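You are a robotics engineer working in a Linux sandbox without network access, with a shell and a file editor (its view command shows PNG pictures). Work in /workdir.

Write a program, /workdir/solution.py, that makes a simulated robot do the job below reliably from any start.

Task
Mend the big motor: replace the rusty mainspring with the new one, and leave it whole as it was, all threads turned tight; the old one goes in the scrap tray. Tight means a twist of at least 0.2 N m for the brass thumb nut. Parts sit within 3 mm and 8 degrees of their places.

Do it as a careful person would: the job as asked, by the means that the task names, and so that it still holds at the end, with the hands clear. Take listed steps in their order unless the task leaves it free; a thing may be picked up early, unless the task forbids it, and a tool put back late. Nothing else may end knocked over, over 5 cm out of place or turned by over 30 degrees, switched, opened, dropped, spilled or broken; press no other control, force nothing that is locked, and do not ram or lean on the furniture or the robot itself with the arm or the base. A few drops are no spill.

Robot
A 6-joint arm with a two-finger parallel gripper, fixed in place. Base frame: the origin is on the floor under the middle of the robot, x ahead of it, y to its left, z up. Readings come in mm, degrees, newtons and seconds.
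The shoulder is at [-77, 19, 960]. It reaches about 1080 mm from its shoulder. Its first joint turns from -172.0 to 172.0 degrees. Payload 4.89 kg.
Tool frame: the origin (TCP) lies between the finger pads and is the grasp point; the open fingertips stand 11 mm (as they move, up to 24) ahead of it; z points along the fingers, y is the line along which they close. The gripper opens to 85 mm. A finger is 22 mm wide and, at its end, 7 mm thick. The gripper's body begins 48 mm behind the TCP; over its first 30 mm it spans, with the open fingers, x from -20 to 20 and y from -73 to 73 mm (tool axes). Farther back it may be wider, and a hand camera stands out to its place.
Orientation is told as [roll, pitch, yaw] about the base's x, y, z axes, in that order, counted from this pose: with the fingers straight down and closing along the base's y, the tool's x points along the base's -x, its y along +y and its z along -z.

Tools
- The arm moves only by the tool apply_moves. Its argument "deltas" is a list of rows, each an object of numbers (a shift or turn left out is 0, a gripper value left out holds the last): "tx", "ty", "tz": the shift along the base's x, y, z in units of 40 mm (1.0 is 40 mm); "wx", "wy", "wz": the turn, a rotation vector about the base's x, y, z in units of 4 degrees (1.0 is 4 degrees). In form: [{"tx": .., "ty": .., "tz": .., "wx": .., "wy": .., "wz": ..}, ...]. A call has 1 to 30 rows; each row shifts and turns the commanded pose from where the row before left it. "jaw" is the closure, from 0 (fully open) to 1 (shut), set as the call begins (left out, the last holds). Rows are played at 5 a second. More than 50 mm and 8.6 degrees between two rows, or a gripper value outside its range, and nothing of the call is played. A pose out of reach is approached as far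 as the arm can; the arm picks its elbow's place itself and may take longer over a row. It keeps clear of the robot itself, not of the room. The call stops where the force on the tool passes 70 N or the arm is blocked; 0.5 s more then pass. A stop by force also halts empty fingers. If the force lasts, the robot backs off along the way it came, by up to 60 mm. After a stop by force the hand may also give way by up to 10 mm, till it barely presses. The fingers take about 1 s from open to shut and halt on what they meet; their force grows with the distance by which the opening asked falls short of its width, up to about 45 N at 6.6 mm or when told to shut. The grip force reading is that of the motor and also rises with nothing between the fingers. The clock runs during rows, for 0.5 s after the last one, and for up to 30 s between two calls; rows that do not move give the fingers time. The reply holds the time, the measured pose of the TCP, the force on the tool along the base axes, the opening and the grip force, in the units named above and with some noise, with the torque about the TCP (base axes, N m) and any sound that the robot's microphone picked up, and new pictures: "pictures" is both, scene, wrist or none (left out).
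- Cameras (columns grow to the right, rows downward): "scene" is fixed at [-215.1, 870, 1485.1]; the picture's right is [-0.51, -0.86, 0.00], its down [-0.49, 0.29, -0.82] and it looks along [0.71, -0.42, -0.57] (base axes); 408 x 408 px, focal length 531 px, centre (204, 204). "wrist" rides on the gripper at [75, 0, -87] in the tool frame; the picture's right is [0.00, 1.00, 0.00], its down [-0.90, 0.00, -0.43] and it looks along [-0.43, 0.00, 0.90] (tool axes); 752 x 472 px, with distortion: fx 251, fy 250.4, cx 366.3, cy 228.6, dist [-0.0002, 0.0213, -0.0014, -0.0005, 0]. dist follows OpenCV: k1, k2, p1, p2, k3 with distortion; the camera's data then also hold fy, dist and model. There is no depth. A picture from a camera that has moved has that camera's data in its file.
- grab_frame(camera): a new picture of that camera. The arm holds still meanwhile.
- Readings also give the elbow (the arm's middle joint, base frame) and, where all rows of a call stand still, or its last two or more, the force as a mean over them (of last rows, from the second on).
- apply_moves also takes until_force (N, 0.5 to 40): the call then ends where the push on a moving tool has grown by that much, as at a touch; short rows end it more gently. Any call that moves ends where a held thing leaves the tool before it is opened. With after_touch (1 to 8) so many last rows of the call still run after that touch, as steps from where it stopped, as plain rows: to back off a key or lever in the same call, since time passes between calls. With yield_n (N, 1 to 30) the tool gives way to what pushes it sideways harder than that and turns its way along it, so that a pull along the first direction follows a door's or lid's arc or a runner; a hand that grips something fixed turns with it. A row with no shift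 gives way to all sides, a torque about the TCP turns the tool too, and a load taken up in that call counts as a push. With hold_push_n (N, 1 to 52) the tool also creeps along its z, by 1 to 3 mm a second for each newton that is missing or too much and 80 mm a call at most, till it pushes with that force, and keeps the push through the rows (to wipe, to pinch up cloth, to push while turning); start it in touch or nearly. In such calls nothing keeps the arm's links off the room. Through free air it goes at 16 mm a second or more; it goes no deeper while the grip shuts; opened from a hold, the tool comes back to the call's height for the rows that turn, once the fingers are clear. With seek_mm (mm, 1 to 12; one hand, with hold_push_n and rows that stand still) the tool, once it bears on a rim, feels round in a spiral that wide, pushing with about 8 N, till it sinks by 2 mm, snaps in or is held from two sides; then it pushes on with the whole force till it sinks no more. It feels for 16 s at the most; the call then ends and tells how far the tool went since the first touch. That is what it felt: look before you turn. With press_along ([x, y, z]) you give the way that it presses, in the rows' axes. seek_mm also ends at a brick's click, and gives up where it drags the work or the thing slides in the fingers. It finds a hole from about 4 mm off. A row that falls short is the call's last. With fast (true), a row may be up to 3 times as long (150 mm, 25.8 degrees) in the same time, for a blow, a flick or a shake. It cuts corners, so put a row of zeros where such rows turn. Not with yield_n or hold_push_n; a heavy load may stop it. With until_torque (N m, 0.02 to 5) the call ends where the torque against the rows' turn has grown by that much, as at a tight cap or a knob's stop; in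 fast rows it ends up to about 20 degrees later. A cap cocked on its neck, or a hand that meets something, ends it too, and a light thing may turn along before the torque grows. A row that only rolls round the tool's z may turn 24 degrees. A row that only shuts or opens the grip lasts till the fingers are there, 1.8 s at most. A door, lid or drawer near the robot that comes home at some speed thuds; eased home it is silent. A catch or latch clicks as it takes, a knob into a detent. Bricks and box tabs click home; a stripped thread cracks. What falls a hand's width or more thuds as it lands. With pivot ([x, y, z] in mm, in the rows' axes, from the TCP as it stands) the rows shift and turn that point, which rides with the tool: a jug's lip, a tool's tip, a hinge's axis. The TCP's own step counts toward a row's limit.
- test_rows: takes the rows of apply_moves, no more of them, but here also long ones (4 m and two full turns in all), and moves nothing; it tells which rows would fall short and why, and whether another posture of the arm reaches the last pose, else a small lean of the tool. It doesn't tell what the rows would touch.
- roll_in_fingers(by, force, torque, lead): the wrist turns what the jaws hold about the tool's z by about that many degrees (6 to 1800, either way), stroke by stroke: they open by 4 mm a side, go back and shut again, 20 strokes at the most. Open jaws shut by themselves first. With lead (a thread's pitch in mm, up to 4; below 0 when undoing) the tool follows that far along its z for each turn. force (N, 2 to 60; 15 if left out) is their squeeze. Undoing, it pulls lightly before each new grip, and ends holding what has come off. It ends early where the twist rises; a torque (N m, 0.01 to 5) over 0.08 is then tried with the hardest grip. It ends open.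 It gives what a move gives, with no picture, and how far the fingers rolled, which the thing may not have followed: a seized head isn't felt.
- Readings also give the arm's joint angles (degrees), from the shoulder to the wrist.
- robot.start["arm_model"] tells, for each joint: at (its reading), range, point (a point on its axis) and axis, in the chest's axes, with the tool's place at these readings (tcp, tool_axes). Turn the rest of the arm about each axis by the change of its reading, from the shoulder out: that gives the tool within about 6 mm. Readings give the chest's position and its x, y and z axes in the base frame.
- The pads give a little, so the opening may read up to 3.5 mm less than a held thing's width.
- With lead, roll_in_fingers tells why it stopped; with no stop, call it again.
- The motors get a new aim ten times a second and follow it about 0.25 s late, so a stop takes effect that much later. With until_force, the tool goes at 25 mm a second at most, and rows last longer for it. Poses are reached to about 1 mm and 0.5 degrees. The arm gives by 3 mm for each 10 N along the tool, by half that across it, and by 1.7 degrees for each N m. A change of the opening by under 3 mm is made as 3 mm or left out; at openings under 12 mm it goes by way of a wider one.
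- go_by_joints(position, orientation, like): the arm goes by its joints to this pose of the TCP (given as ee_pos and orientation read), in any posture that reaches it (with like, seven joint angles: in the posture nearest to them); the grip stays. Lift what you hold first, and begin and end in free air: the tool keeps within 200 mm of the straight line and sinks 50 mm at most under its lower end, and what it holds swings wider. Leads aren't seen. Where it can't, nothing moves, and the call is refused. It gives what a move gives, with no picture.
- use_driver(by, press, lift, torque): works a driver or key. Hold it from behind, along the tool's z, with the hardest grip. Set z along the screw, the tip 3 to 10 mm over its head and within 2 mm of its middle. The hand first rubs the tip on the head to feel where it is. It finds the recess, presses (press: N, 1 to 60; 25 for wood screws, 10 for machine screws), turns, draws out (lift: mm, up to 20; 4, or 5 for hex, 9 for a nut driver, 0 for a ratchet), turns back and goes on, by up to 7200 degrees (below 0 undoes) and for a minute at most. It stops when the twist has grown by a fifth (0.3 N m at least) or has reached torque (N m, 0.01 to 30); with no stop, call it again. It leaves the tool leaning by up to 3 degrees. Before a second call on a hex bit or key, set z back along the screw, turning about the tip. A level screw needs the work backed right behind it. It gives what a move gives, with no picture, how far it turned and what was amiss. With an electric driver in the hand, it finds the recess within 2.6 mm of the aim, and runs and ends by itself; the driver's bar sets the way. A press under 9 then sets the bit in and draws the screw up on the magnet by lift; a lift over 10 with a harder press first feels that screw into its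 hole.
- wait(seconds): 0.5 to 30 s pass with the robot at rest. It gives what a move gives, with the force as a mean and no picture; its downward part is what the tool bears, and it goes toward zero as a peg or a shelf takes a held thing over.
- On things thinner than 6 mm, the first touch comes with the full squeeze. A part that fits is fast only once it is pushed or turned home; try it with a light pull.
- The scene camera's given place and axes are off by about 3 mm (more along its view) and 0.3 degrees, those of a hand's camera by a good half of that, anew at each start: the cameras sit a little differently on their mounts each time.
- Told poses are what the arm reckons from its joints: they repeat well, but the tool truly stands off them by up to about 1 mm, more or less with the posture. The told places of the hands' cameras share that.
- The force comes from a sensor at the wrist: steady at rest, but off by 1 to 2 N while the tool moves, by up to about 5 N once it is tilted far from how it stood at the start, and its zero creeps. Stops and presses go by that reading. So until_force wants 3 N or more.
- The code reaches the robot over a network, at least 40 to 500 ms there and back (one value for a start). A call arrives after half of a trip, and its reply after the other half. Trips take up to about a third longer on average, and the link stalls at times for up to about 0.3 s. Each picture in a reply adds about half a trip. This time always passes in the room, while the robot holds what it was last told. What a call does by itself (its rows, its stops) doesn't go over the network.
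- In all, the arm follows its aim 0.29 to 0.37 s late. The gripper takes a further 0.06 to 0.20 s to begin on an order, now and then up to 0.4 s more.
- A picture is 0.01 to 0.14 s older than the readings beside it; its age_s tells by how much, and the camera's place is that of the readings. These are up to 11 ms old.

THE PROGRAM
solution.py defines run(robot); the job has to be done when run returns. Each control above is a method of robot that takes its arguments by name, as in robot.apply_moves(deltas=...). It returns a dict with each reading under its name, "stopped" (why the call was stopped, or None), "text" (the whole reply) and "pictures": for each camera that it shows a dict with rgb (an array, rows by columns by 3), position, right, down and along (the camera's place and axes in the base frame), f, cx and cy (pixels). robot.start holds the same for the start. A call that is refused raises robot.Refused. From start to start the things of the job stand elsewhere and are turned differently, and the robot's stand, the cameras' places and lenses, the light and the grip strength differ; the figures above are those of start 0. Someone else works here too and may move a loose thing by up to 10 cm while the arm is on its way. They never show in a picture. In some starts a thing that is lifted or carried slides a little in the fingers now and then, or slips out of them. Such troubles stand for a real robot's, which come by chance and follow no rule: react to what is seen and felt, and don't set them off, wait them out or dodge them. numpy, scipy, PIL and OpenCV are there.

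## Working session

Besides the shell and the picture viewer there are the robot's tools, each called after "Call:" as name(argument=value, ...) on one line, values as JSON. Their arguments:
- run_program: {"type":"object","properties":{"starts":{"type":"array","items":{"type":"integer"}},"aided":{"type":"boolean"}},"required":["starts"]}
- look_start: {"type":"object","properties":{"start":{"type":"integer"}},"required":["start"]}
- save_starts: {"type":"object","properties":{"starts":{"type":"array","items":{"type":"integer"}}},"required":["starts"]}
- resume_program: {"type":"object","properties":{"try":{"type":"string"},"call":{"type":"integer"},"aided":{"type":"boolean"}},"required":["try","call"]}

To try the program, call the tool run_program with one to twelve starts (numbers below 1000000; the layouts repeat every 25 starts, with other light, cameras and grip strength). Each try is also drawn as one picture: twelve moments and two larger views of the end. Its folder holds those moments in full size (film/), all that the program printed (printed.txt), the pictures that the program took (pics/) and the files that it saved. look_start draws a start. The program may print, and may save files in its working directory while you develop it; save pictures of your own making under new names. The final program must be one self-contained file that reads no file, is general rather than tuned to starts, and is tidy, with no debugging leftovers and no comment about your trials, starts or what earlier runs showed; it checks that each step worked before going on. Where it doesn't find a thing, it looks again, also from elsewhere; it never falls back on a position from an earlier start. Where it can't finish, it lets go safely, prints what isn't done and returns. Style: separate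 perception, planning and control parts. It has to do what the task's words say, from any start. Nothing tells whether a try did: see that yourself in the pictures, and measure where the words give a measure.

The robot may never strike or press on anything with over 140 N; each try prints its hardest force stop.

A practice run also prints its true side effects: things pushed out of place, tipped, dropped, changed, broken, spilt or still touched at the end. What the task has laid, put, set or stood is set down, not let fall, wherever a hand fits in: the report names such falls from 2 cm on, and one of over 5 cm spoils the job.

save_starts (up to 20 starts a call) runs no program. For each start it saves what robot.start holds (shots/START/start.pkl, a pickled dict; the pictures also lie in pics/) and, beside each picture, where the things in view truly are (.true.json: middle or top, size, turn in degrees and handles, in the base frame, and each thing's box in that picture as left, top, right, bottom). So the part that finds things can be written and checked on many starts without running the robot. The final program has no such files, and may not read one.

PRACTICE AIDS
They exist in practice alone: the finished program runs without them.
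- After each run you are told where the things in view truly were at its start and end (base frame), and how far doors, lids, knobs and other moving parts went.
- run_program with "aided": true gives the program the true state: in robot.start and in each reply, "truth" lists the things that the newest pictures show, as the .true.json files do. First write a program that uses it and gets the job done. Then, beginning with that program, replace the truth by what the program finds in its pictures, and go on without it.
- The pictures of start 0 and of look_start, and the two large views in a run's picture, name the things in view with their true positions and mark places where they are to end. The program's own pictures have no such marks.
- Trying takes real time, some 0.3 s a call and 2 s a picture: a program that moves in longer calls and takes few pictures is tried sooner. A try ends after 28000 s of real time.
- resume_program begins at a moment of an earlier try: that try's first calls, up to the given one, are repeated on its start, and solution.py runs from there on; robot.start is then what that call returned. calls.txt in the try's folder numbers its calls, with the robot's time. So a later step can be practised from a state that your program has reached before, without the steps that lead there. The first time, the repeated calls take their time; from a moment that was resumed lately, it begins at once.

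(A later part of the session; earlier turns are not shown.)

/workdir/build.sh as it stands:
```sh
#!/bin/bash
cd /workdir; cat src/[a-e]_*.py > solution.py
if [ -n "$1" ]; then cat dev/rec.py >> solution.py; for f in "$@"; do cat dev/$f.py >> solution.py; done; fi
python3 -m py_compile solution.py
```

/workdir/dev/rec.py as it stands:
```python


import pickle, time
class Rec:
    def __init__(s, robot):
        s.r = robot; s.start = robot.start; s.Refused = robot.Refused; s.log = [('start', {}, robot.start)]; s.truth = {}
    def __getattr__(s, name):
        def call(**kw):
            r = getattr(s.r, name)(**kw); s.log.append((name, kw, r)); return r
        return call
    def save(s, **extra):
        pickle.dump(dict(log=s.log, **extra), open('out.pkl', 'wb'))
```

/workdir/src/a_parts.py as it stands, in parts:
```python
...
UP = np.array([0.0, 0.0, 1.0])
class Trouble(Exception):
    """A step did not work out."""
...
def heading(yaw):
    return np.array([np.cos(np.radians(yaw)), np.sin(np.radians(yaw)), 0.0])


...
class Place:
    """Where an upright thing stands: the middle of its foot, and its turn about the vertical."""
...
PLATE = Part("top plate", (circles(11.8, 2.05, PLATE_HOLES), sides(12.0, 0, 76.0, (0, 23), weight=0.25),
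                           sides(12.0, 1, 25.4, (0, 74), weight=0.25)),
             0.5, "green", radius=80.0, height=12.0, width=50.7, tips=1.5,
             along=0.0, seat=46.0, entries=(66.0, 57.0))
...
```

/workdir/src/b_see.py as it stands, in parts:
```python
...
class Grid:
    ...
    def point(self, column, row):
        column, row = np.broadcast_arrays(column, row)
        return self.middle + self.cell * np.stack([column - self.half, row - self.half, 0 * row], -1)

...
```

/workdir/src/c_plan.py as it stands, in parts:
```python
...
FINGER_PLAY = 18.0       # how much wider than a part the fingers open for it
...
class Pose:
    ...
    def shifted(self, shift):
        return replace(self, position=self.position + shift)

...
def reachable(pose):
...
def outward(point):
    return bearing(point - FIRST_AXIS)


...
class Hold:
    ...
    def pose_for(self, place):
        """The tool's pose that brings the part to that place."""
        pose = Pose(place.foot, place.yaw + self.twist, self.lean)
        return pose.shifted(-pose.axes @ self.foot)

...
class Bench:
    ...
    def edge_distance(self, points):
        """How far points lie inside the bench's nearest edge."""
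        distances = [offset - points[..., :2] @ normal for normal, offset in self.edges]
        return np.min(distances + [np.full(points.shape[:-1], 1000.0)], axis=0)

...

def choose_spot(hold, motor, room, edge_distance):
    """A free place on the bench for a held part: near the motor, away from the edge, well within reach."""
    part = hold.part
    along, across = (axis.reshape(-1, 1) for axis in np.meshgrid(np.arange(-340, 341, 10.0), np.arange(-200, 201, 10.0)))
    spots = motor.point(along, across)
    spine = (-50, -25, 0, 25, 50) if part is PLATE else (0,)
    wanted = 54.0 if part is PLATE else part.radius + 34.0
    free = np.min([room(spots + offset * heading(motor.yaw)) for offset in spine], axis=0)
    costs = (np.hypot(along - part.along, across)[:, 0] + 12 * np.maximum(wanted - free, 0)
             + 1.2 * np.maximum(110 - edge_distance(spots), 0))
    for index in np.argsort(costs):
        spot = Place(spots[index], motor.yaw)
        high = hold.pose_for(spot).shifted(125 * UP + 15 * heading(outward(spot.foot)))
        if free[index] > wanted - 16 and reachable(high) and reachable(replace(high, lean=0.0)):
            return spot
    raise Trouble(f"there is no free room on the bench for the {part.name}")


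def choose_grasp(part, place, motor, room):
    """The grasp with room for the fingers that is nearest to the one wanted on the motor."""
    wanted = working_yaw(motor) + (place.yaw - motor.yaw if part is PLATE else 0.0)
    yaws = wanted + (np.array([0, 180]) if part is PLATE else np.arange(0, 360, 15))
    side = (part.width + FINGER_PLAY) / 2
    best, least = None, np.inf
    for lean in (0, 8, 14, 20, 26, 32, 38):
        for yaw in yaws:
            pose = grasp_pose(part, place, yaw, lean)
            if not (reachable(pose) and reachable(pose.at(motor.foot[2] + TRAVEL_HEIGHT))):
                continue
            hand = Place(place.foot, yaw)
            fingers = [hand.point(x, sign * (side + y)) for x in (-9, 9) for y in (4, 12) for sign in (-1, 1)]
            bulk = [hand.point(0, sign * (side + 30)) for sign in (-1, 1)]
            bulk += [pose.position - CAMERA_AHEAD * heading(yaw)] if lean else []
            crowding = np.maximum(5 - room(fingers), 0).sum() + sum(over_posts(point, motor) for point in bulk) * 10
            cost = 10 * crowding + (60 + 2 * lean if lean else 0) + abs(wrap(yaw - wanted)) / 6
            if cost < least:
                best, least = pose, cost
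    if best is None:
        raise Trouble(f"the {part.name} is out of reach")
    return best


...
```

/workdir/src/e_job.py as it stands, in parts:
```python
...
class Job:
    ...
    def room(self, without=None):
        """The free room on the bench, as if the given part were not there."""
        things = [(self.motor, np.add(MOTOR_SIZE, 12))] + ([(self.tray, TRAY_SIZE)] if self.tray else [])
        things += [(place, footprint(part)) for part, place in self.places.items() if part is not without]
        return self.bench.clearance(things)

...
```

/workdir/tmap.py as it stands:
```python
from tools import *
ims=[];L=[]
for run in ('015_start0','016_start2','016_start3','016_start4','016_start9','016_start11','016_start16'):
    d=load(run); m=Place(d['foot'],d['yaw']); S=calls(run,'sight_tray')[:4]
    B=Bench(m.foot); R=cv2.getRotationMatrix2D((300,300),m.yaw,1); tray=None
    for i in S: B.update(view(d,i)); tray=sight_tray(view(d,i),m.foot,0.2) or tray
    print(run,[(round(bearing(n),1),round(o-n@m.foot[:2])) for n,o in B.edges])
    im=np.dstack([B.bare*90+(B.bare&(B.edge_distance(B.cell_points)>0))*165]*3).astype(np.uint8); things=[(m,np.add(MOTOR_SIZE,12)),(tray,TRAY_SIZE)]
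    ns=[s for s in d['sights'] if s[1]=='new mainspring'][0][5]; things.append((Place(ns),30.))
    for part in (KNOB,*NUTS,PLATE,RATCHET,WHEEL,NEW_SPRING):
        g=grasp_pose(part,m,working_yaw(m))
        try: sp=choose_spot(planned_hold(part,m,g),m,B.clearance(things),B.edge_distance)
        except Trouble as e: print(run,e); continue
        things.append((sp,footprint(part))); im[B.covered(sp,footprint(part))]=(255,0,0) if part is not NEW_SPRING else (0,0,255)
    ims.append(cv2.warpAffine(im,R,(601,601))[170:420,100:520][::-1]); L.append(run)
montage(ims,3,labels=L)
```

View /workdir/pics/a.png

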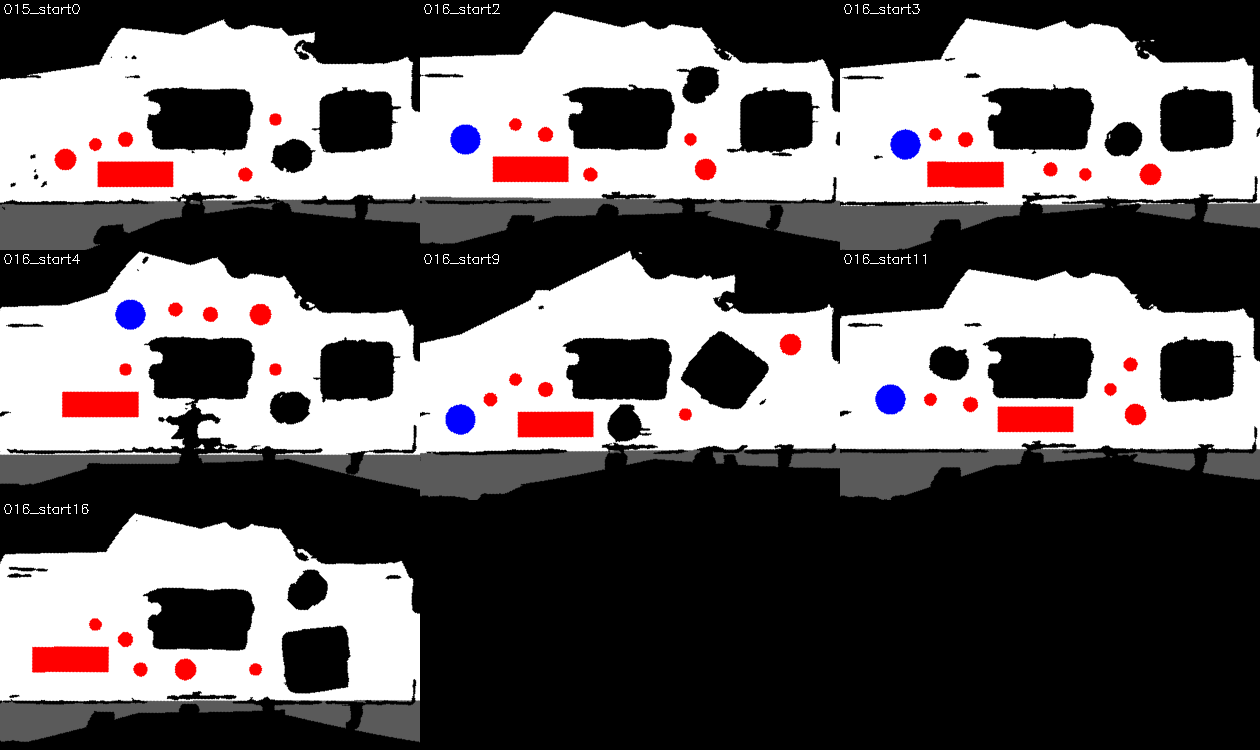

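```bash
cd /workdir && python3 - <<'EOF'
p='src/c_plan.py'; s=open(p).read()
a=s.index('def choose_spot'); b=s.index('def choose_grasp')
s=s[:a]+'''def choose_spot(hold, motor, room, edge_distance):
    """A free place on the bench for a held part: near the motor, away from the edge, well within reach."""
    part = hold.part
    along, across = (axis.ravel() for axis in np.meshgrid(np.arange(-340, 341, 10.0), np.arange(-200, 201, 10.0)))
    spots = motor.point(along[:, None], across[:, None])
    spine, half_width = ((-52, -26, 0, 26, 52), part.width / 2) if part is PLATE else ((0,), part.radius)
    gap = np.min([room(spots + offset * heading(motor.yaw)) for offset in spine], axis=0) - half_width
    finger = (part.width + FINGER_PLAY + 8) / 2 * heading(motor.yaw + 90)
    finger_gap = np.minimum(room(spots + finger), room(spots - finger))
    costs = (np.hypot(along - part.along, across) + 12 * np.maximum(30 - gap, 0)
             + 1.2 * np.maximum(110 - edge_distance(spots), 0))
    for index in np.argsort(costs):
        spot = Place(spots[index], motor.yaw)
        high = hold.pose_for(spot).shifted(100 * UP + 10 * heading(outward(spot.foot)))
        if gap[index] > 8 and finger_gap[index] > 10 and reachable(high) and reachable(replace(high, lean=0.0)):
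            return spot
    raise Trouble(f"there is no free room on the bench for the {part.name}")


'''+s[b:]
open(p,'w').write(s)
EOF
python3 tmap.py | grep "no free"; ./build.sh trace; cat > sum.sh <<'EOF'
#!/bin/bash
# one-line summaries of tries: ./sum.sh 017
for d in /workdir/runs/$1_start*; do echo "== $(basename $d): $(grep -c 'feel .*5.00 2.00) True' $d/trace.txt) touches; holds $(grep measure_hold $d/trace.txt | awk '{print $NF}' | awk 'NR%2==0' | tr '\n' ' '); tops $(awk '/> put_on/{on=1} on&&/feel_top/{printf "%s ", $NF}' $d/trace.txt); tw $(grep twists $d/trace.txt | sed 's/.*\[//; s/\]//' | awk -F', ' '{printf "%s/%s ", $(NF-2), $(NF-1)}')"; grep "PRINT\|! \(stopped\|out\|heard: [^sp]\)" $d/trace.txt | grep -v "is mended" | cut -c1-150; done
EOF
chmod +x sum.sh
```

```text
015_start0 there is no free room on the bench for the new mainspring
```

Call:
run_program(starts=[1,5,6,7,8,10,12,13,14,15], aided=true)

```text
start 1: the program ran to its end; ended at 1642 s after 476 calls; force stops 0; side effects: none; picture: runs/017_start1/film.png
truly, at the start (base frame, mm): new mainspring middle [662.0, 601.0, 769.0], turned -107.0 degrees; brass train wheel middle [550.0, 716.0, 795.0], turned -45.0 degrees; green top plate middle [541.0, 725.0, 812.0], turned -45.0 degrees; brass thumb nut middle [496.0, 770.0, 824.0], turned -45.0 degrees; brass thumb nut middle [586.0, 680.0, 824.0], turned -45.0 degrees; black winding knob middle [524.0, 742.0, 832.0], turned -45.0 degrees; rusty mainspring middle [524.0, 742.0, 785.0], turned -45.0 degrees; scrap tray top [750.0, 509.0, 764.0], turned -45.0 degrees
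truly, at the end (base frame, mm): new mainspring middle [524.0, 742.0, 785.0], turned -107.0 degrees; brass train wheel middle [549.0, 716.0, 795.0], turned -45.0 degrees; green top plate middle [541.0, 725.0, 812.0], turned -45.0 degrees; brass thumb nut middle [496.0, 769.0, 824.0], turned -116.0 degrees; brass thumb nut middle [586.0, 680.0, 824.0], turned 48.0 degrees; black winding knob middle [524.0, 742.0, 832.0], turned -45.0 degrees; rusty mainspring middle [750.0, 508.0, 773.0], turned -135.0 degrees; scrap tray top [750.0, 509.0, 764.0], turned -45.0 degrees; big clockwork motor middle [541.0, 725.0, 798.0], turned -45.0 degrees; zero button middle [775.0, 782.0, 783.0], slid to -0.0 (shut 0.0, open 3.0); tachometer spindle middle [721.0, 865.0, 770.0], turned to -0.0 degrees (shut 0.0, open 360.0); hand tachometer middle [764.0, 798.0, 772.0], turned 123.0 degrees; broken mainspring middle [785.0, 674.0, 764.0], turned -45.0 degrees; scrap tray middle [750.0, 509.0, 772.0], turned -45.0 degrees; cork work board middle [569.0, 1015.0, 764.0], turned -44.0 degrees; black lead plug middle [789.0, 944.0, 767.0], turned -45.0 degrees
truly, parts that move: zero button slides from 0 (shut) to 3 (open) mm: -0 at the start, -0 to -0 on the way, -0 at the end; tachometer spindle turns from 0 (shut) to 360 (open) degrees: -0 at the start, -0 to -0 on the way, -0 at the end; tachometer pointer turns from 0 (shut) to 270 (open) degrees: 0 at the start, 0 to 0 on the way, 0 at the end; kitchen scale tare button slides from 0 (shut) to 2 (open) mm: -0 at the start, -0 to -0 on the way, -0 at the end
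The motor is mended.

start 5: the program ran to its end; ended at 1658 s after 483 calls; force stops 0; side effects: none; picture: runs/017_start5/film.png
truly, at the start (base frame, mm): new mainspring middle [513.0, 488.0, 769.0], turned -87.0 degrees; ratchet wheel middle [453.0, 671.0, 804.0], turned -45.0 degrees; brass train wheel middle [479.0, 645.0, 795.0], turned -45.0 degrees; green top plate middle [470.0, 654.0, 812.0], turned -45.0 degrees; brass thumb nut middle [425.0, 699.0, 824.0], turned -45.0 degrees; brass thumb nut middle [515.0, 609.0, 824.0], turned -45.0 degrees; black winding knob middle [453.0, 671.0, 832.0], turned -45.0 degrees; rusty mainspring middle [453.0, 671.0, 785.0], turned -45.0 degrees; scrap tray top [679.0, 438.0, 764.0], turned -45.0 degrees; big clockwork motor middle [470.0, 654.0, 798.0], turned -45.0 degrees
truly, at the end (base frame, mm): new mainspring middle [453.0, 671.0, 785.0], turned -89.0 degrees; ratchet wheel middle [453.0, 671.0, 804.0], turned -45.0 degrees; brass train wheel middle [479.0, 645.0, 795.0], turned -45.0 degrees; green top plate middle [470.0, 654.0, 812.0], turned -45.0 degrees; brass thumb nut middle [425.0, 699.0, 824.0], turned -112.0 degrees; brass thumb nut middle [515.0, 609.0, 824.0], turned -134.0 degrees; black winding knob middle [453.0, 671.0, 832.0], turned -44.0 degrees; rusty mainspring middle [679.0, 437.0, 773.0], turned -131.0 degrees; scrap tray top [679.0, 438.0, 764.0], turned -45.0 degrees; big clockwork motor middle [470.0, 654.0, 798.0], turned -45.0 degrees; tachometer spindle middle [650.0, 794.0, 770.0], turned to -0.0 degrees (shut 0.0, open 360.0); hand tachometer middle [693.0, 728.0, 772.0], turned 123.0 degrees; broken mainspring middle [714.0, 603.0, 764.0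], turned -45.0 degrees; scrap tray middle [679.0, 438.0, 772.0], turned -45.0 degrees; cork work board middle [499.0, 944.0, 764.0], turned -44.0 degrees; black lead plug middle [718.0, 874.0, 767.0], turned -45.0 degrees
truly, parts that move: zero button slides from 0 (shut) to 3 (open) mm: -0 at the start, -0 to -0 on the way, -0 at the end; tachometer spindle turns from 0 (shut) to 360 (open) degrees: -0 at the start, -0 to -0 on the way, -0 at the end; tachometer pointer turns from 0 (shut) to 270 (open) degrees: 0 at the start, 0 to 0 on the way, 0 at the end; smooth black clockwork motor winding square turns from 0 (shut) to -360 (open) degrees: 0 at the start, 0 to 0 on the way, 0 at the end; kitchen scale tare button slides from 0 (shut) to 2 (open) mm: -0 at the start, -0 to -0 on the way, -0 at the end
The motor is mended.

start 6: the program ran to its end; ended at 1792 s after 498 calls; force stops 0; side effects: none; picture: runs/017_start6/film.png
truly, at the start (base frame, mm): new mainspring middle [619.0, 432.0, 769.0], turned -56.0 degrees; brass train wheel middle [620.0, 575.0, 795.0], turned -45.0 degrees; green top plate middle [612.0, 583.0, 812.0], turned -45.0 degrees; brass thumb nut middle [567.0, 628.0, 824.0], turned -45.0 degrees; brass thumb nut middle [657.0, 538.0, 824.0], turned -45.0 degrees; black winding knob middle [595.0, 600.0, 832.0], turned -45.0 degrees; rusty mainspring middle [595.0, 600.0, 785.0], turned -45.0 degrees; scrap tray top [765.0, 383.0, 764.0], turned -129.0 degrees
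truly, at the end (base frame, mm): new mainspring middle [595.0, 601.0, 785.0], turned -56.0 degrees; brass train wheel middle [620.0, 575.0, 795.0], turned -45.0 degrees; green top plate middle [612.0, 583.0, 812.0], turned -45.0 degrees; brass thumb nut middle [567.0, 628.0, 824.0], turned 0.0 degrees; brass thumb nut middle [656.0, 538.0, 824.0], turned 25.0 degrees; black winding knob middle [594.0, 600.0, 832.0], turned -45.0 degrees; rusty mainspring middle [765.0, 383.0, 773.0], turned 141.0 degrees; scrap tray top [765.0, 383.0, 764.0], turned -129.0 degrees; big clockwork motor middle [611.0, 583.0, 798.0], turned -45.0 degrees; zero button middle [845.0, 640.0, 783.0], slid to -0.0 (shut 0.0, open 3.0); tachometer spindle middle [791.0, 723.0, 770.0], turned to -0.0 degrees (shut 0.0, open 360.0); hand tachometer middle [834.0, 657.0, 772.0], turned 123.0 degrees; scrap tray middle [765.0, 383.0, 772.0], turned -129.0 degrees; broken mainspring middle [855.0, 533.0, 764.0], turned -45.0 degrees; cork work board middle [640.0, 873.0, 764.0], turned -44.0 degrees; black lead plug middle [859.0, 803.0, 767.0], turned -45.0 degrees
truly, parts that move: tachometer spindle turns from 0 (shut) to 360 (open) degrees: -0 at the start, -0 to -0 on the way, -0 at the end; zero button slides from 0 (shut) to 3 (open) mm: -0 at the start, -0 to -0 on the way, -0 at the end; tachometer pointer turns from 0 (shut) to 270 (open) degrees: 0 at the start, 0 to 0 on the way, 0 at the end; smooth black clockwork motor winding square turns from 0 (shut) to -360 (open) degrees: 0 at the start, 0 to 0 on the way, 0 at the end; smooth black clockwork motor drive shaft turns from 0 (shut) to 360 (open) degrees: 0 at the start, 0 to 0 on the way, 0 at the end; kitchen scale tare button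 slides from 0 (shut) to 2 (open) mm: -0 at the start, -0 to -0 on the way, -0 at the end; electric motor reversing lever turns from 0 (shut) to 28 (open) degrees: 0 at the start, 0 to 0 on the way, 0 at the end; smooth black motor brake lever turns from 0 (shut) to -22 (open) degrees: 0 at the start, 0 to 0 on the way, 0 at the end
the ratchet wheel is no longer where it was; trying again
The motor is mended.

start 7: the program ran to its end; ended at 1626 s after 499 calls; force stops 0; side effects: none; picture: runs/017_start7/film.png
truly, at the start (base frame, mm): new mainspring middle [698.0, 509.0, 769.0], turned 169.0 degrees; brass train wheel middle [620.0, 645.0, 795.0], turned -45.0 degrees; green top plate middle [612.0, 654.0, 812.0], turned -45.0 degrees; brass thumb nut middle [567.0, 699.0, 824.0], turned -45.0 degrees; brass thumb nut middle [657.0, 609.0, 824.0], turned -45.0 degrees; black winding knob middle [595.0, 671.0, 832.0], turned -45.0 degrees; rusty mainspring middle [595.0, 671.0, 785.0], turned -45.0 degrees; scrap tray top [820.0, 438.0, 764.0], turned -45.0 degrees
truly, at the end (base frame, mm): new mainspring middle [594.0, 671.0, 785.0], turned 168.0 degrees; brass train wheel middle [619.0, 645.0, 795.0], turned -45.0 degrees; green top plate middle [611.0, 654.0, 812.0], turned -45.0 degrees; brass thumb nut middle [566.0, 699.0, 824.0], turned 49.0 degrees; brass thumb nut middle [656.0, 609.0, 824.0], turned 26.0 degrees; black winding knob middle [594.0, 671.0, 832.0], turned -45.0 degrees; rusty mainspring middle [819.0, 439.0, 773.0], turned -135.0 degrees; scrap tray top [820.0, 438.0, 764.0], turned -45.0 degrees; big clockwork motor middle [611.0, 654.0, 798.0], turned -45.0 degrees; tachometer spindle middle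 [791.0, 794.0, 770.0], turned to -0.0 degrees (shut 0.0, open 360.0); hand tachometer middle [834.0, 728.0, 772.0], turned 123.0 degrees; broken mainspring middle [855.0, 603.0, 764.0], turned -45.0 degrees; scrap tray middle [820.0, 438.0, 772.0], turned -45.0 degrees; cork work board middle [640.0, 944.0, 764.0], turned -44.0 degrees; black lead plug middle [859.0, 874.0, 767.0], turned -45.0 degrees
truly, parts that move: zero button slides from 0 (shut) to 3 (open) mm: -0 at the start, -0 to -0 on the way, -0 at the end; tachometer pointer turns from 0 (shut) to 270 (open) degrees: 0 at the start, 0 to 0 on the way, 0 at the end; tachometer spindle turns from 0 (shut) to 360 (open) degrees: -0 at the start, -0 to -0 on the way, -0 at the end; kitchen scale tare button slides from 0 (shut) to 2 (open) mm: -0 at the start, -0 to -0 on the way, -0 at the end
The motor is mended.

start 8: the program ran to its end; ended at 1708 s after 542 calls; force stops 0; side effects: none; picture: runs/017_start8/film.png
truly, at the start (base frame, mm): new mainspring middle [830.0, 528.0, 769.0], turned 133.0 degrees; green top plate middle [647.0, 619.0, 812.0], turned -45.0 degrees; brass thumb nut middle [602.0, 664.0, 824.0], turned -45.0 degrees; brass thumb nut middle [692.0, 574.0, 824.0], turned -45.0 degrees; black winding knob middle [630.0, 636.0, 832.0], turned -45.0 degrees; rusty mainspring middle [630.0, 636.0, 785.0], turned -45.0 degrees; scrap tray top [745.0, 432.0, 764.0], turned -48.0 degrees
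truly, at the end (base frame, mm): new mainspring middle [629.0, 636.0, 785.0], turned -168.0 degrees; brass train wheel middle [655.0, 610.0, 795.0], turned -46.0 degrees; green top plate middle [646.0, 619.0, 812.0], turned -45.0 degrees; brass thumb nut middle [602.0, 664.0, 824.0], turned 49.0 degrees; brass thumb nut middle [692.0, 574.0, 824.0], turned 24.0 degrees; black winding knob middle [630.0, 636.0, 832.0], turned -74.0 degrees; rusty mainspring middle [744.0, 432.0, 773.0], turned -138.0 degrees; scrap tray top [745.0, 432.0, 764.0], turned -48.0 degrees; big clockwork motor middle [647.0, 619.0, 798.0], turned -45.0 degrees; scrap tray middle [745.0, 432.0, 772.0], turned -48.0 degrees; zero button middle [881.0, 676.0, 783.0], slid to -0.0 (shut 0.0, open 3.0); tachometer spindle middle [827.0, 759.0, 770.0], turned to -0.0 degrees (shut 0.0, open 360.0); hand tachometer middle [870.0, 692.0, 772.0], turned 123.0 degrees; broken mainspring middle [891.0, 568.0, 764.0], turned -45.0 degrees; cork work board middle [675.0, 909.0, 764.0], turned -44.0 degrees; black lead plug middle [895.0, 838.0, 767.0], turned -45.0 degrees
truly, parts that move: tachometer spindle turns from 0 (shut) to 360 (open) degrees: -0 at the start, -0 to -0 on the way, -0 at the end; kitchen scale tare button slides from 0 (shut) to 2 (open) mm: -0 at the start, -0 to -0 on the way, -0 at the end; zero button slides from 0 (shut) to 3 (open) mm: -0 at the start, -0 to -0 on the way, -0 at the end; tachometer pointer turns from 0 (shut) to 270 (open) degrees: 0 at the start, 0 to 0 on the way, 0 at the end; smooth black clockwork motor winding square turns from 0 (shut) to -360 (open) degrees: 0 at the start, 0 to 0 on the way, 0 at the end; electric motor reversing lever turns from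 0 (shut) to 28 (open) degrees: 0 at the start, 0 to 0 on the way, 0 at the end; inner terminal nut turns from 0 (shut) to 360 (open) degrees: -0 at the start, -0 to -0 on the way, -0 at the end; smooth black motor reversing lever turns from 0 (shut) to -20 (open) degrees: 0 at the start, 0 to 0 on the way, 0 at the end
the arm did not get where it was sent; trying again
the new mainspring is no longer where it was; trying again
The motor is mended.

start 10: the program ran to its end; ended at 1638 s after 472 calls; force stops 0; side effects: none; picture: runs/017_start10/film.png
truly, at the start (base frame, mm): new mainspring middle [678.0, 440.0, 769.0], turned -135.0 degrees; brass train wheel middle [620.0, 575.0, 795.0], turned -45.0 degrees; green top plate middle [612.0, 583.0, 812.0], turned -45.0 degrees; brass thumb nut middle [567.0, 628.0, 824.0], turned -45.0 degrees; brass thumb nut middle [657.0, 538.0, 824.0], turned -45.0 degrees; black winding knob middle [595.0, 600.0, 832.0], turned -45.0 degrees; rusty mainspring middle [595.0, 600.0, 785.0], turned -45.0 degrees; scrap tray top [820.0, 368.0, 764.0], turned -45.0 degrees
truly, at the end (base frame, mm): new mainspring middle [595.0, 600.0, 785.0], turned -135.0 degrees; brass train wheel middle [620.0, 574.0, 795.0], turned -46.0 degrees; green top plate middle [611.0, 583.0, 812.0], turned -45.0 degrees; brass thumb nut middle [567.0, 628.0, 824.0], turned 45.0 degrees; brass thumb nut middle [657.0, 538.0, 824.0], turned 25.0 degrees; black winding knob middle [595.0, 600.0, 832.0], turned -45.0 degrees; rusty mainspring middle [820.0, 368.0, 773.0], turned -135.0 degrees; scrap tray top [820.0, 368.0, 764.0], turned -45.0 degrees; big clockwork motor middle [612.0, 583.0, 798.0],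 turned -45.0 degrees; zero button middle [845.0, 640.0, 783.0], slid to -0.0 (shut 0.0, open 3.0); tachometer spindle middle [791.0, 723.0, 770.0], turned to -0.0 degrees (shut 0.0, open 360.0); hand tachometer middle [834.0, 657.0, 772.0], turned 123.0 degrees; broken mainspring middle [855.0, 533.0, 764.0], turned -45.0 degrees; scrap tray middle [820.0, 368.0, 772.0], turned -45.0 degrees; cork work board middle [640.0, 873.0, 764.0], turned -44.0 degrees; black lead plug middle [859.0, 803.0, 767.0], turned -45.0 degrees
truly, parts that move: zero button slides from 0 (shut) to 3 (open) mm: -0 at the start, -0 to -0 on the way, -0 at the end; tachometer pointer turns from 0 (shut) to 270 (open) degrees: 0 at the start, 0 to 0 on the way, 0 at the end; tachometer spindle turns from 0 (shut) to 360 (open) degrees: -0 at the start, -0 to -0 on the way, -0 at the end; smooth black clockwork motor winding square turns from 0 (shut) to -360 (open) degrees: 0 at the start, 0 to 0 on the way, 0 at the end; smooth black clockwork motor drive shaft turns from 0 (shut) to 360 (open) degrees: 0 at the start, 0 to 0 on the way, 0 at the end; kitchen scale tare button slides from 0 (shut) to 2 (open) mm: -0 at the start, -0 to -0 on the way, -0 at the end; electric motor reversing lever turns from 0 (shut) to 28 (open) degrees: 0 at the start, 0 to 0 on the way, 0 at the end; smooth black motor brake lever turns from 0 (shut) to -22 (open) degrees: 0 at the start, 0 to 0 on the way, 0 at the end
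The motor is mended.

start 12: the program ran to its end; ended at 2455 s after 1100 calls; force stops 0; side effects: none; picture: runs/017_start12/film.png
truly, at the start (base frame, mm): new mainspring middle [677.0, 623.0, 769.0], turned 41.0 degrees; brass train wheel middle [550.0, 716.0, 795.0], turned -45.0 degrees; green top plate middle [541.0, 725.0, 812.0], turned -45.0 degrees; brass thumb nut middle [496.0, 770.0, 824.0], turned -45.0 degrees; brass thumb nut middle [586.0, 680.0, 824.0], turned -45.0 degrees; black winding knob middle [524.0, 742.0, 832.0], turned -45.0 degrees; rusty mainspring middle [524.0, 742.0, 785.0], turned -45.0 degrees; scrap tray top [750.0, 509.0, 764.0], turned -45.0 degrees
truly, at the end (base frame, mm): new mainspring middle [522.0, 743.0, 785.0], turned 42.0 degrees; brass train wheel middle [548.0, 717.0, 795.0], turned -44.0 degrees; green top plate middle [538.0, 726.0, 812.0], turned -44.0 degrees; brass thumb nut middle [493.0, 770.0, 824.0], turned -113.0 degrees; brass thumb nut middle [584.0, 681.0, 824.0], turned 46.0 degrees; black winding knob middle [521.0, 743.0, 832.0], turned -45.0 degrees; rusty mainspring middle [749.0, 508.0, 773.0], turned -135.0 degrees; scrap tray top [750.0, 509.0, 764.0], turned -45.0 degrees; big clockwork motor middle [538.0, 726.0, 798.0], turned -45.0 degrees; tachometer spindle middle [721.0, 865.0, 770.0], turned to -0.0 degrees (shut 0.0, open 360.0); hand tachometer middle [764.0, 798.0, 772.0], turned 123.0 degrees; broken mainspring middle [785.0, 674.0, 764.0], turned -45.0 degrees; scrap tray middle [750.0, 509.0, 772.0], turned -45.0 degrees; cork work board middle [569.0, 1015.0, 764.0], turned -44.0 degrees; black lead plug middle [789.0, 944.0, 767.0],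 turned -45.0 degrees
truly, parts that move: zero button slides from 0 (shut) to 3 (open) mm: -0 at the start, -0 to -0 on the way, -0 at the end; tachometer spindle turns from 0 (shut) to 360 (open) degrees: -0 at the start, -0 to -0 on the way, -0 at the end; tachometer pointer turns from 0 (shut) to 270 (open) degrees: 0 at the start, 0 to 0 on the way, 0 at the end; kitchen scale tare button slides from 0 (shut) to 2 (open) mm: -0 at the start, -0 to -0 on the way, -0 at the end; smooth black clockwork motor winding square turns from 0 (shut) to -360 (open) degrees: 0 at the start, 0 to 0 on the way, 0 at the end; smooth black clockwork motor drive shaft turns from 0 (shut) to 360 (open) degrees: 0 at the start, 0 to 0 on the way, 0 at the end
the top plate is no longer where it was; trying again
the top plate does not go onto its post; trying again
the top plate does not go onto its post; trying again
the top plate does not go onto its post; trying again
the top plate does not go onto its post; trying again
The motor is mended.

start 13: the program ran to its end; ended at 1641 s after 476 calls; force stops 0; side effects: none; picture: runs/017_start13/film.png
truly, at the start (base frame, mm): new mainspring middle [705.0, 558.0, 769.0], turned -50.0 degrees; green top plate middle [541.0, 654.0, 812.0], turned -45.0 degrees; brass thumb nut middle [496.0, 699.0, 824.0], turned -45.0 degrees; brass thumb nut middle [586.0, 609.0, 824.0], turned -45.0 degrees; black winding knob middle [524.0, 671.0, 832.0], turned -45.0 degrees; rusty mainspring middle [524.0, 671.0, 785.0], turned -45.0 degrees; scrap tray top [643.0, 451.0, 764.0], turned 65.0 degrees
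truly, at the end (base frame, mm): new mainspring middle [524.0, 671.0, 785.0], turned -49.0 degrees; brass train wheel middle [550.0, 646.0, 795.0], turned -46.0 degrees; green top plate middle [541.0, 654.0, 812.0], turned -45.0 degrees; brass thumb nut middle [496.0, 699.0, 824.0], turned -120.0 degrees; brass thumb nut middle [586.0, 609.0, 824.0], turned 46.0 degrees; black winding knob middle [524.0, 671.0, 832.0], turned -45.0 degrees; rusty mainspring middle [643.0, 451.0, 773.0], turned 155.0 degrees; scrap tray top [643.0, 451.0, 764.0], turned 65.0 degrees; big clockwork motor middle [541.0, 654.0, 798.0], turned -45.0 degrees; scrap tray middle [643.0, 451.0, 772.0], turned 65.0 degrees; tachometer spindle middle [720.0, 794.0, 770.0], turned to -0.0 degrees (shut 0.0, open 360.0); hand tachometer middle [763.0, 728.0, 772.0], turned 123.0 degrees; broken mainspring middle [784.0, 604.0, 764.0], turned -45.0 degrees; cork work board middle [569.0, 944.0, 764.0], turned -44.0 degrees; black lead plug middle [788.0, 874.0, 767.0], turned -45.0 degrees
truly, parts that move: kitchen scale tare button slides from 0 (shut) to 2 (open) mm: -0 at the start, -0 to -0 on the way, -0 at the end; tachometer pointer turns from 0 (shut) to 270 (open) degrees: 0 at the start, 0 to 0 on the way, 0 at the end; tachometer spindle turns from 0 (shut) to 360 (open) degrees: -0 at the start, -0 to -0 on the way, -0 at the end; zero button slides from 0 (shut) to 3 (open) mm: -0 at the start, -0 to -0 on the way, -0 at the end; smooth black clockwork motor winding square turns from 0 (shut) to -360 (open) degrees: 0 at the start, 0 to 0 on the way, 0 at the end; smooth black clockwork motor drive shaft turns from 0 (shut) to 360 (open) degrees: 0 at the start, 0 to 0 on the way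, 0 at the end; electric motor reversing lever turns from 0 (shut) to 28 (open) degrees: 0 at the start, 0 to 0 on the way, 0 at the end; smooth black motor brake lever turns from 0 (shut) to -22 (open) degrees: 0 at the start, 0 to 0 on the way, 0 at the end
The motor is mended.

start 14: the program ran to its end; ended at 1835 s after 507 calls; force stops 0; side effects: none; picture: runs/017_start14/film.png
truly, at the start (base frame, mm): new mainspring middle [669.0, 348.0, 769.0], turned -119.0 degrees; brass train wheel middle [620.0, 504.0, 795.0], turned -45.0 degrees; green top plate middle [611.0, 513.0, 812.0], turned -45.0 degrees; brass thumb nut middle [567.0, 558.0, 824.0], turned -45.0 degrees; brass thumb nut middle [656.0, 468.0, 824.0], turned -45.0 degrees; black winding knob middle [594.0, 530.0, 832.0], turned -45.0 degrees; rusty mainspring middle [594.0, 530.0, 785.0], turned -45.0 degrees; scrap tray top [820.0, 297.0, 764.0], turned -45.0 degrees
truly, at the end (base frame, mm): new mainspring middle [594.0, 529.0, 785.0], turned -119.0 degrees; brass train wheel middle [620.0, 503.0, 795.0], turned -45.0 degrees; green top plate middle [610.0, 512.0, 812.0], turned -45.0 degrees; brass thumb nut middle [566.0, 557.0, 824.0], turned 35.0 degrees; brass thumb nut middle [656.0, 467.0, 824.0], turned 2.0 degrees; black winding knob middle [594.0, 529.0, 832.0], turned -45.0 degrees; rusty mainspring middle [819.0, 297.0, 773.0], turned -135.0 degrees; scrap tray top [820.0, 297.0, 764.0], turned -45.0 degrees; big clockwork motor middle [611.0, 512.0, 798.0], turned -45.0 degrees; zero button middle [845.0, 570.0, 783.0], slid to -0.0 (shut 0.0, open 3.0); tachometer spindle middle [791.0, 653.0, 770.0], turned to -0.0 degrees (shut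 0.0, open 360.0); hand tachometer middle [834.0, 587.0, 772.0], turned 123.0 degrees; broken mainspring middle [855.0, 462.0, 764.0], turned -45.0 degrees; scrap tray middle [820.0, 297.0, 772.0], turned -45.0 degrees; cork work board middle [640.0, 803.0, 764.0], turned -44.0 degrees; black lead plug middle [859.0, 732.0, 767.0], turned -45.0 degrees
truly, parts that move: zero button slides from 0 (shut) to 3 (open) mm: -0 at the start, -0 to -0 on the way, -0 at the end; tachometer spindle turns from 0 (shut) to 360 (open) degrees: -0 at the start, -0 to -0 on the way, -0 at the end; tachometer pointer turns from 0 (shut) to 270 (open) degrees: 0 at the start, 0 to 0 on the way, 0 at the end; smooth black clockwork motor winding square turns from 0 (shut) to -360 (open) degrees: 0 at the start, 0 to 0 on the way, 0 at the end; smooth black clockwork motor drive shaft turns from 0 (shut) to 360 (open) degrees: 0 at the start, 0 to 0 on the way, 0 at the end; kitchen scale tare button slides from 0 (shut) to 2 (open) mm: -0 at the start, -0 to -0 on the way, -0 at the end
the train wheel slipped out of the fingers; trying again
the new mainspring slipped out of the fingers; trying again
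The motor is mended.

start 15: the program ran to its end; ended at 1651 s after 472 calls; force stops 0; side effects: none; picture: runs/017_start15/film.png
truly, at the start (base frame, mm): new mainspring middle [580.0, 525.0, 769.0], turned 56.0 degrees; brass train wheel middle [620.0, 645.0, 795.0], turned -45.0 degrees; green top plate middle [612.0, 654.0, 812.0], turned -45.0 degrees; brass thumb nut middle [567.0, 699.0, 824.0], turned -45.0 degrees; brass thumb nut middle [657.0, 609.0, 824.0], turned -45.0 degrees; black winding knob middle [595.0, 671.0, 832.0], turned -45.0 degrees; rusty mainspring middle [595.0, 671.0, 785.0], turned -45.0 degrees; scrap tray top [820.0, 438.0, 764.0], turned -45.0 degrees; big clockwork motor middle [612.0, 654.0, 798.0], turned -45.0 degrees
truly, at the end (base frame, mm): new mainspring middle [595.0, 671.0, 785.0], turned 10.0 degrees; brass train wheel middle [620.0, 646.0, 795.0], turned -45.0 degrees; green top plate middle [612.0, 655.0, 812.0], turned -45.0 degrees; brass thumb nut middle [567.0, 699.0, 824.0], turned -132.0 degrees; brass thumb nut middle [657.0, 609.0, 824.0], turned 30.0 degrees; black winding knob middle [595.0, 671.0, 832.0], turned -45.0 degrees; rusty mainspring middle [820.0, 439.0, 773.0], turned -135.0 degrees; scrap tray top [820.0, 438.0, 764.0], turned -45.0 degrees; big clockwork motor middle [612.0, 654.0, 798.0], turned -45.0 degrees; zero button middle [845.0, 711.0, 783.0], slid to -0.0 (shut 0.0, open 3.0); tachometer spindle middle [791.0, 794.0, 770.0], turned to -0.0 degrees (shut 0.0, open 360.0); hand tachometer middle [834.0, 728.0, 772.0], turned 123.0 degrees; broken mainspring middle [855.0, 603.0, 764.0], turned -45.0 degrees; scrap tray middle [820.0, 438.0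, 772.0], turned -45.0 degrees; cork work board middle [640.0, 944.0, 764.0], turned -44.0 degrees; black lead plug middle [859.0, 874.0, 767.0], turned -45.0 degrees
truly, parts that move: zero button slides from 0 (shut) to 3 (open) mm: -0 at the start, -0 to -0 on the way, -0 at the end; tachometer pointer turns from 0 (shut) to 270 (open) degrees: 0 at the start, 0 to 0 on the way, 0 at the end; tachometer spindle turns from 0 (shut) to 360 (open) degrees: -0 at the start, -0 to -0 on the way, -0 at the end; kitchen scale tare button slides from 0 (shut) to 2 (open) mm: -0 at the start, -0 to -0 on the way, -0 at the end; smooth black clockwork motor winding square turns from 0 (shut) to -360 (open) degrees: 0 at the start, 0 to 0 on the way, 0 at the end; smooth black motor brake lever turns from 0 (shut) to -22 (open) degrees: 0 at the start, 0 to 0 on the way, 0 at the end; smooth black motor reversing lever turns from 0 (shut) to -20 (open) degrees: 0 at the start, 0 to 0 on the way, 0 at the end
The motor is mended.
```

```bash
cd /workdir && ls runs && wc -l src/*.py dev/*.py && cat sum.sh && ./sum.sh 017
```

```text
002_start1
004_start0
005_start0
006_start0
007_start0
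008_start0
009_start0
010_start0
011_start1
011_start11
011_start16
011_start18
011_start2
011_start8
012_start0
013_start0
014_start0
015_start0
016_start11
016_start16
016_start2
016_start3
016_start4
016_start9
017_start1
017_start10
017_start12
017_start13
017_start14
017_start15
017_start5
017_start6
017_start7
017_start8
  140 src/a_parts.py
  323 src/b_see.py
  233 src/c_plan.py
  139 src/d_arm.py
  423 src/e_job.py
   12 dev/rec.py
   25 dev/survey.py
   66 dev/trace.py
 1361 total
#!/bin/bash
# one-line summaries of tries: ./sum.sh 017
for d in /workdir/runs/$1_start*; do echo "== $(basename $d): $(grep -c 'feel .*5.00 2.00) True' $d/trace.txt) touches; holds $(grep measure_hold $d/trace.txt | awk '{print $NF}' | awk 'NR%2==0' | tr '\n' ' '); tops $(awk '/> put_on/{on=1} on&&/feel_top/{printf "%s ", $NF}' $d/trace.txt); tw $(grep twists $d/trace.txt | sed 's/.*\[//; s/\]//' | awk -F', ' '{printf "%s/%s ", $(NF-2), $(NF-1)}')"; grep "PRINT\|! \(stopped\|out\|heard: [^sp]\)" $d/trace.txt | grep -v "is mended" | cut -c1-150; done
== 017_start1: 7 touches; holds 0.28 0.37 0.07 0.09 0.11 0.46 0.19 ; tops -0.10 -0.20 -0.20 -0.10 0.20 -0.10 -0.10 ; tw 0.35/0.4 0.4/0.37 
== 017_start10: 7 touches; holds 0.11 0.20 0.24 0.21 0.08 0.26 0.12 ; tops -0.20 -0.10 -0.30 -0.10 -0.10 0.00 0.10 ; tw 0.33/0.44 0.37/0.37 
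== 017_start12: 82 touches; holds 0.14 0.21 0.07 0.54 0.32 0.31 0.00 0.36 0.18 0.26 0.12 ; tops 0.20 0.10 0.20 0.10 0.30 0.20 0.10 ; tw 0.42/0.44 0.45/0.41 
 302   978s PRINT the top plate is no longer where it was; trying again
 442  1170s PRINT the top plate does not go onto its post; trying again
 591  1376s PRINT the top plate does not go onto its post; trying again
 742  1593s PRINT the top plate does not go onto its post; trying again
 887  1794s PRINT the top plate does not go onto its post; trying again
== 017_start13: 7 touches; holds 0.11 0.30 0.27 0.03 0.12 0.27 0.12 ; tops 0.00 -0.10 0.10 -0.10 -0.20 0.00 -0.10 ; tw 0.37/0.39 0.36/0.38 
== 017_start14: 7 touches; holds 0.60 0.15 0.60 0.27 0.33 0.11 0.72 ; tops 0.00 0.00 -0.20 0.10 -0.10 0.10 0.00 ; tw 0.33/0.37 0.35/0.39 
 163   768s     ! stopped in row 13: the held thing left the tool; the commanded pose is now the measured one
 163   768s PRINT the train wheel slipped out of the fingers; trying again
 229   943s     ! stopped in row 5: the held thing left the tool; the commanded pose is now the measured one
 229   943s PRINT the new mainspring slipped out of the fingers; trying again
== 017_start15: 7 touches; holds 0.12 0.14 0.02 0.13 0.09 0.32 0.13 ; tops 0.10 0.00 0.30 0.10 0.20 0.10 0.10 ; tw 0.39/0.39 0.41/0.46 
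== 017_start5: 8 touches; holds 0.04 0.12 0.10 0.32 0.23 0.58 0.19 ; tops 0.10 0.00 0.10 0.00 0.00 0.20 -0.10 ; tw 0.44/0.42 0.41/0.44 
== 017_start6: 7 touches; holds 0.04 0.17 0.12 0.13 0.10 0.23 0.12 ; tops 0.00 0.00 0.20 0.10 0.10 0.10 0.20 ; tw 0.4/0.38 0.38/0.39 
 277  1038s PRINT the ratchet wheel is no longer where it was; trying again
== 017_start7: 7 touches; holds 0.18 0.27 0.13 0.09 0.21 0.35 0.20 ; tops -0.10 -0.10 0.10 -0.10 -0.10 0.00 0.00 ; tw 0.37/0.42 0.38/0.41 
== 017_start8: 8 touches; holds 0.28 0.66 0.12 0.08 1.28 0.14 0.58 ; tops 0.20 0.00 -0.10 -0.10 0.10 0.20 0.20 ; tw 0.36/0.41 0.4/0.41 
   3     3s     ! out of reach, approached as far as the arm can: row 1 (row 1: the arm would meet the robot's body; short by 27.0 mm and 7.0 degree
   4     4s     ! out of reach, approached as far as the arm can: row 1 (row 1: the arm would meet the robot's body; short by 13.0 mm and 4.0 degree
   5     5s     ! out of reach, approached as far as the arm can: row 1 (row 1: the arm would meet the robot's body; short by 13.0 mm and 4.0 degree
   5     5s PRINT the arm did not get where it was sent; trying again
 221   844s PRINT the new mainspring is no longer where it was; trying again
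```

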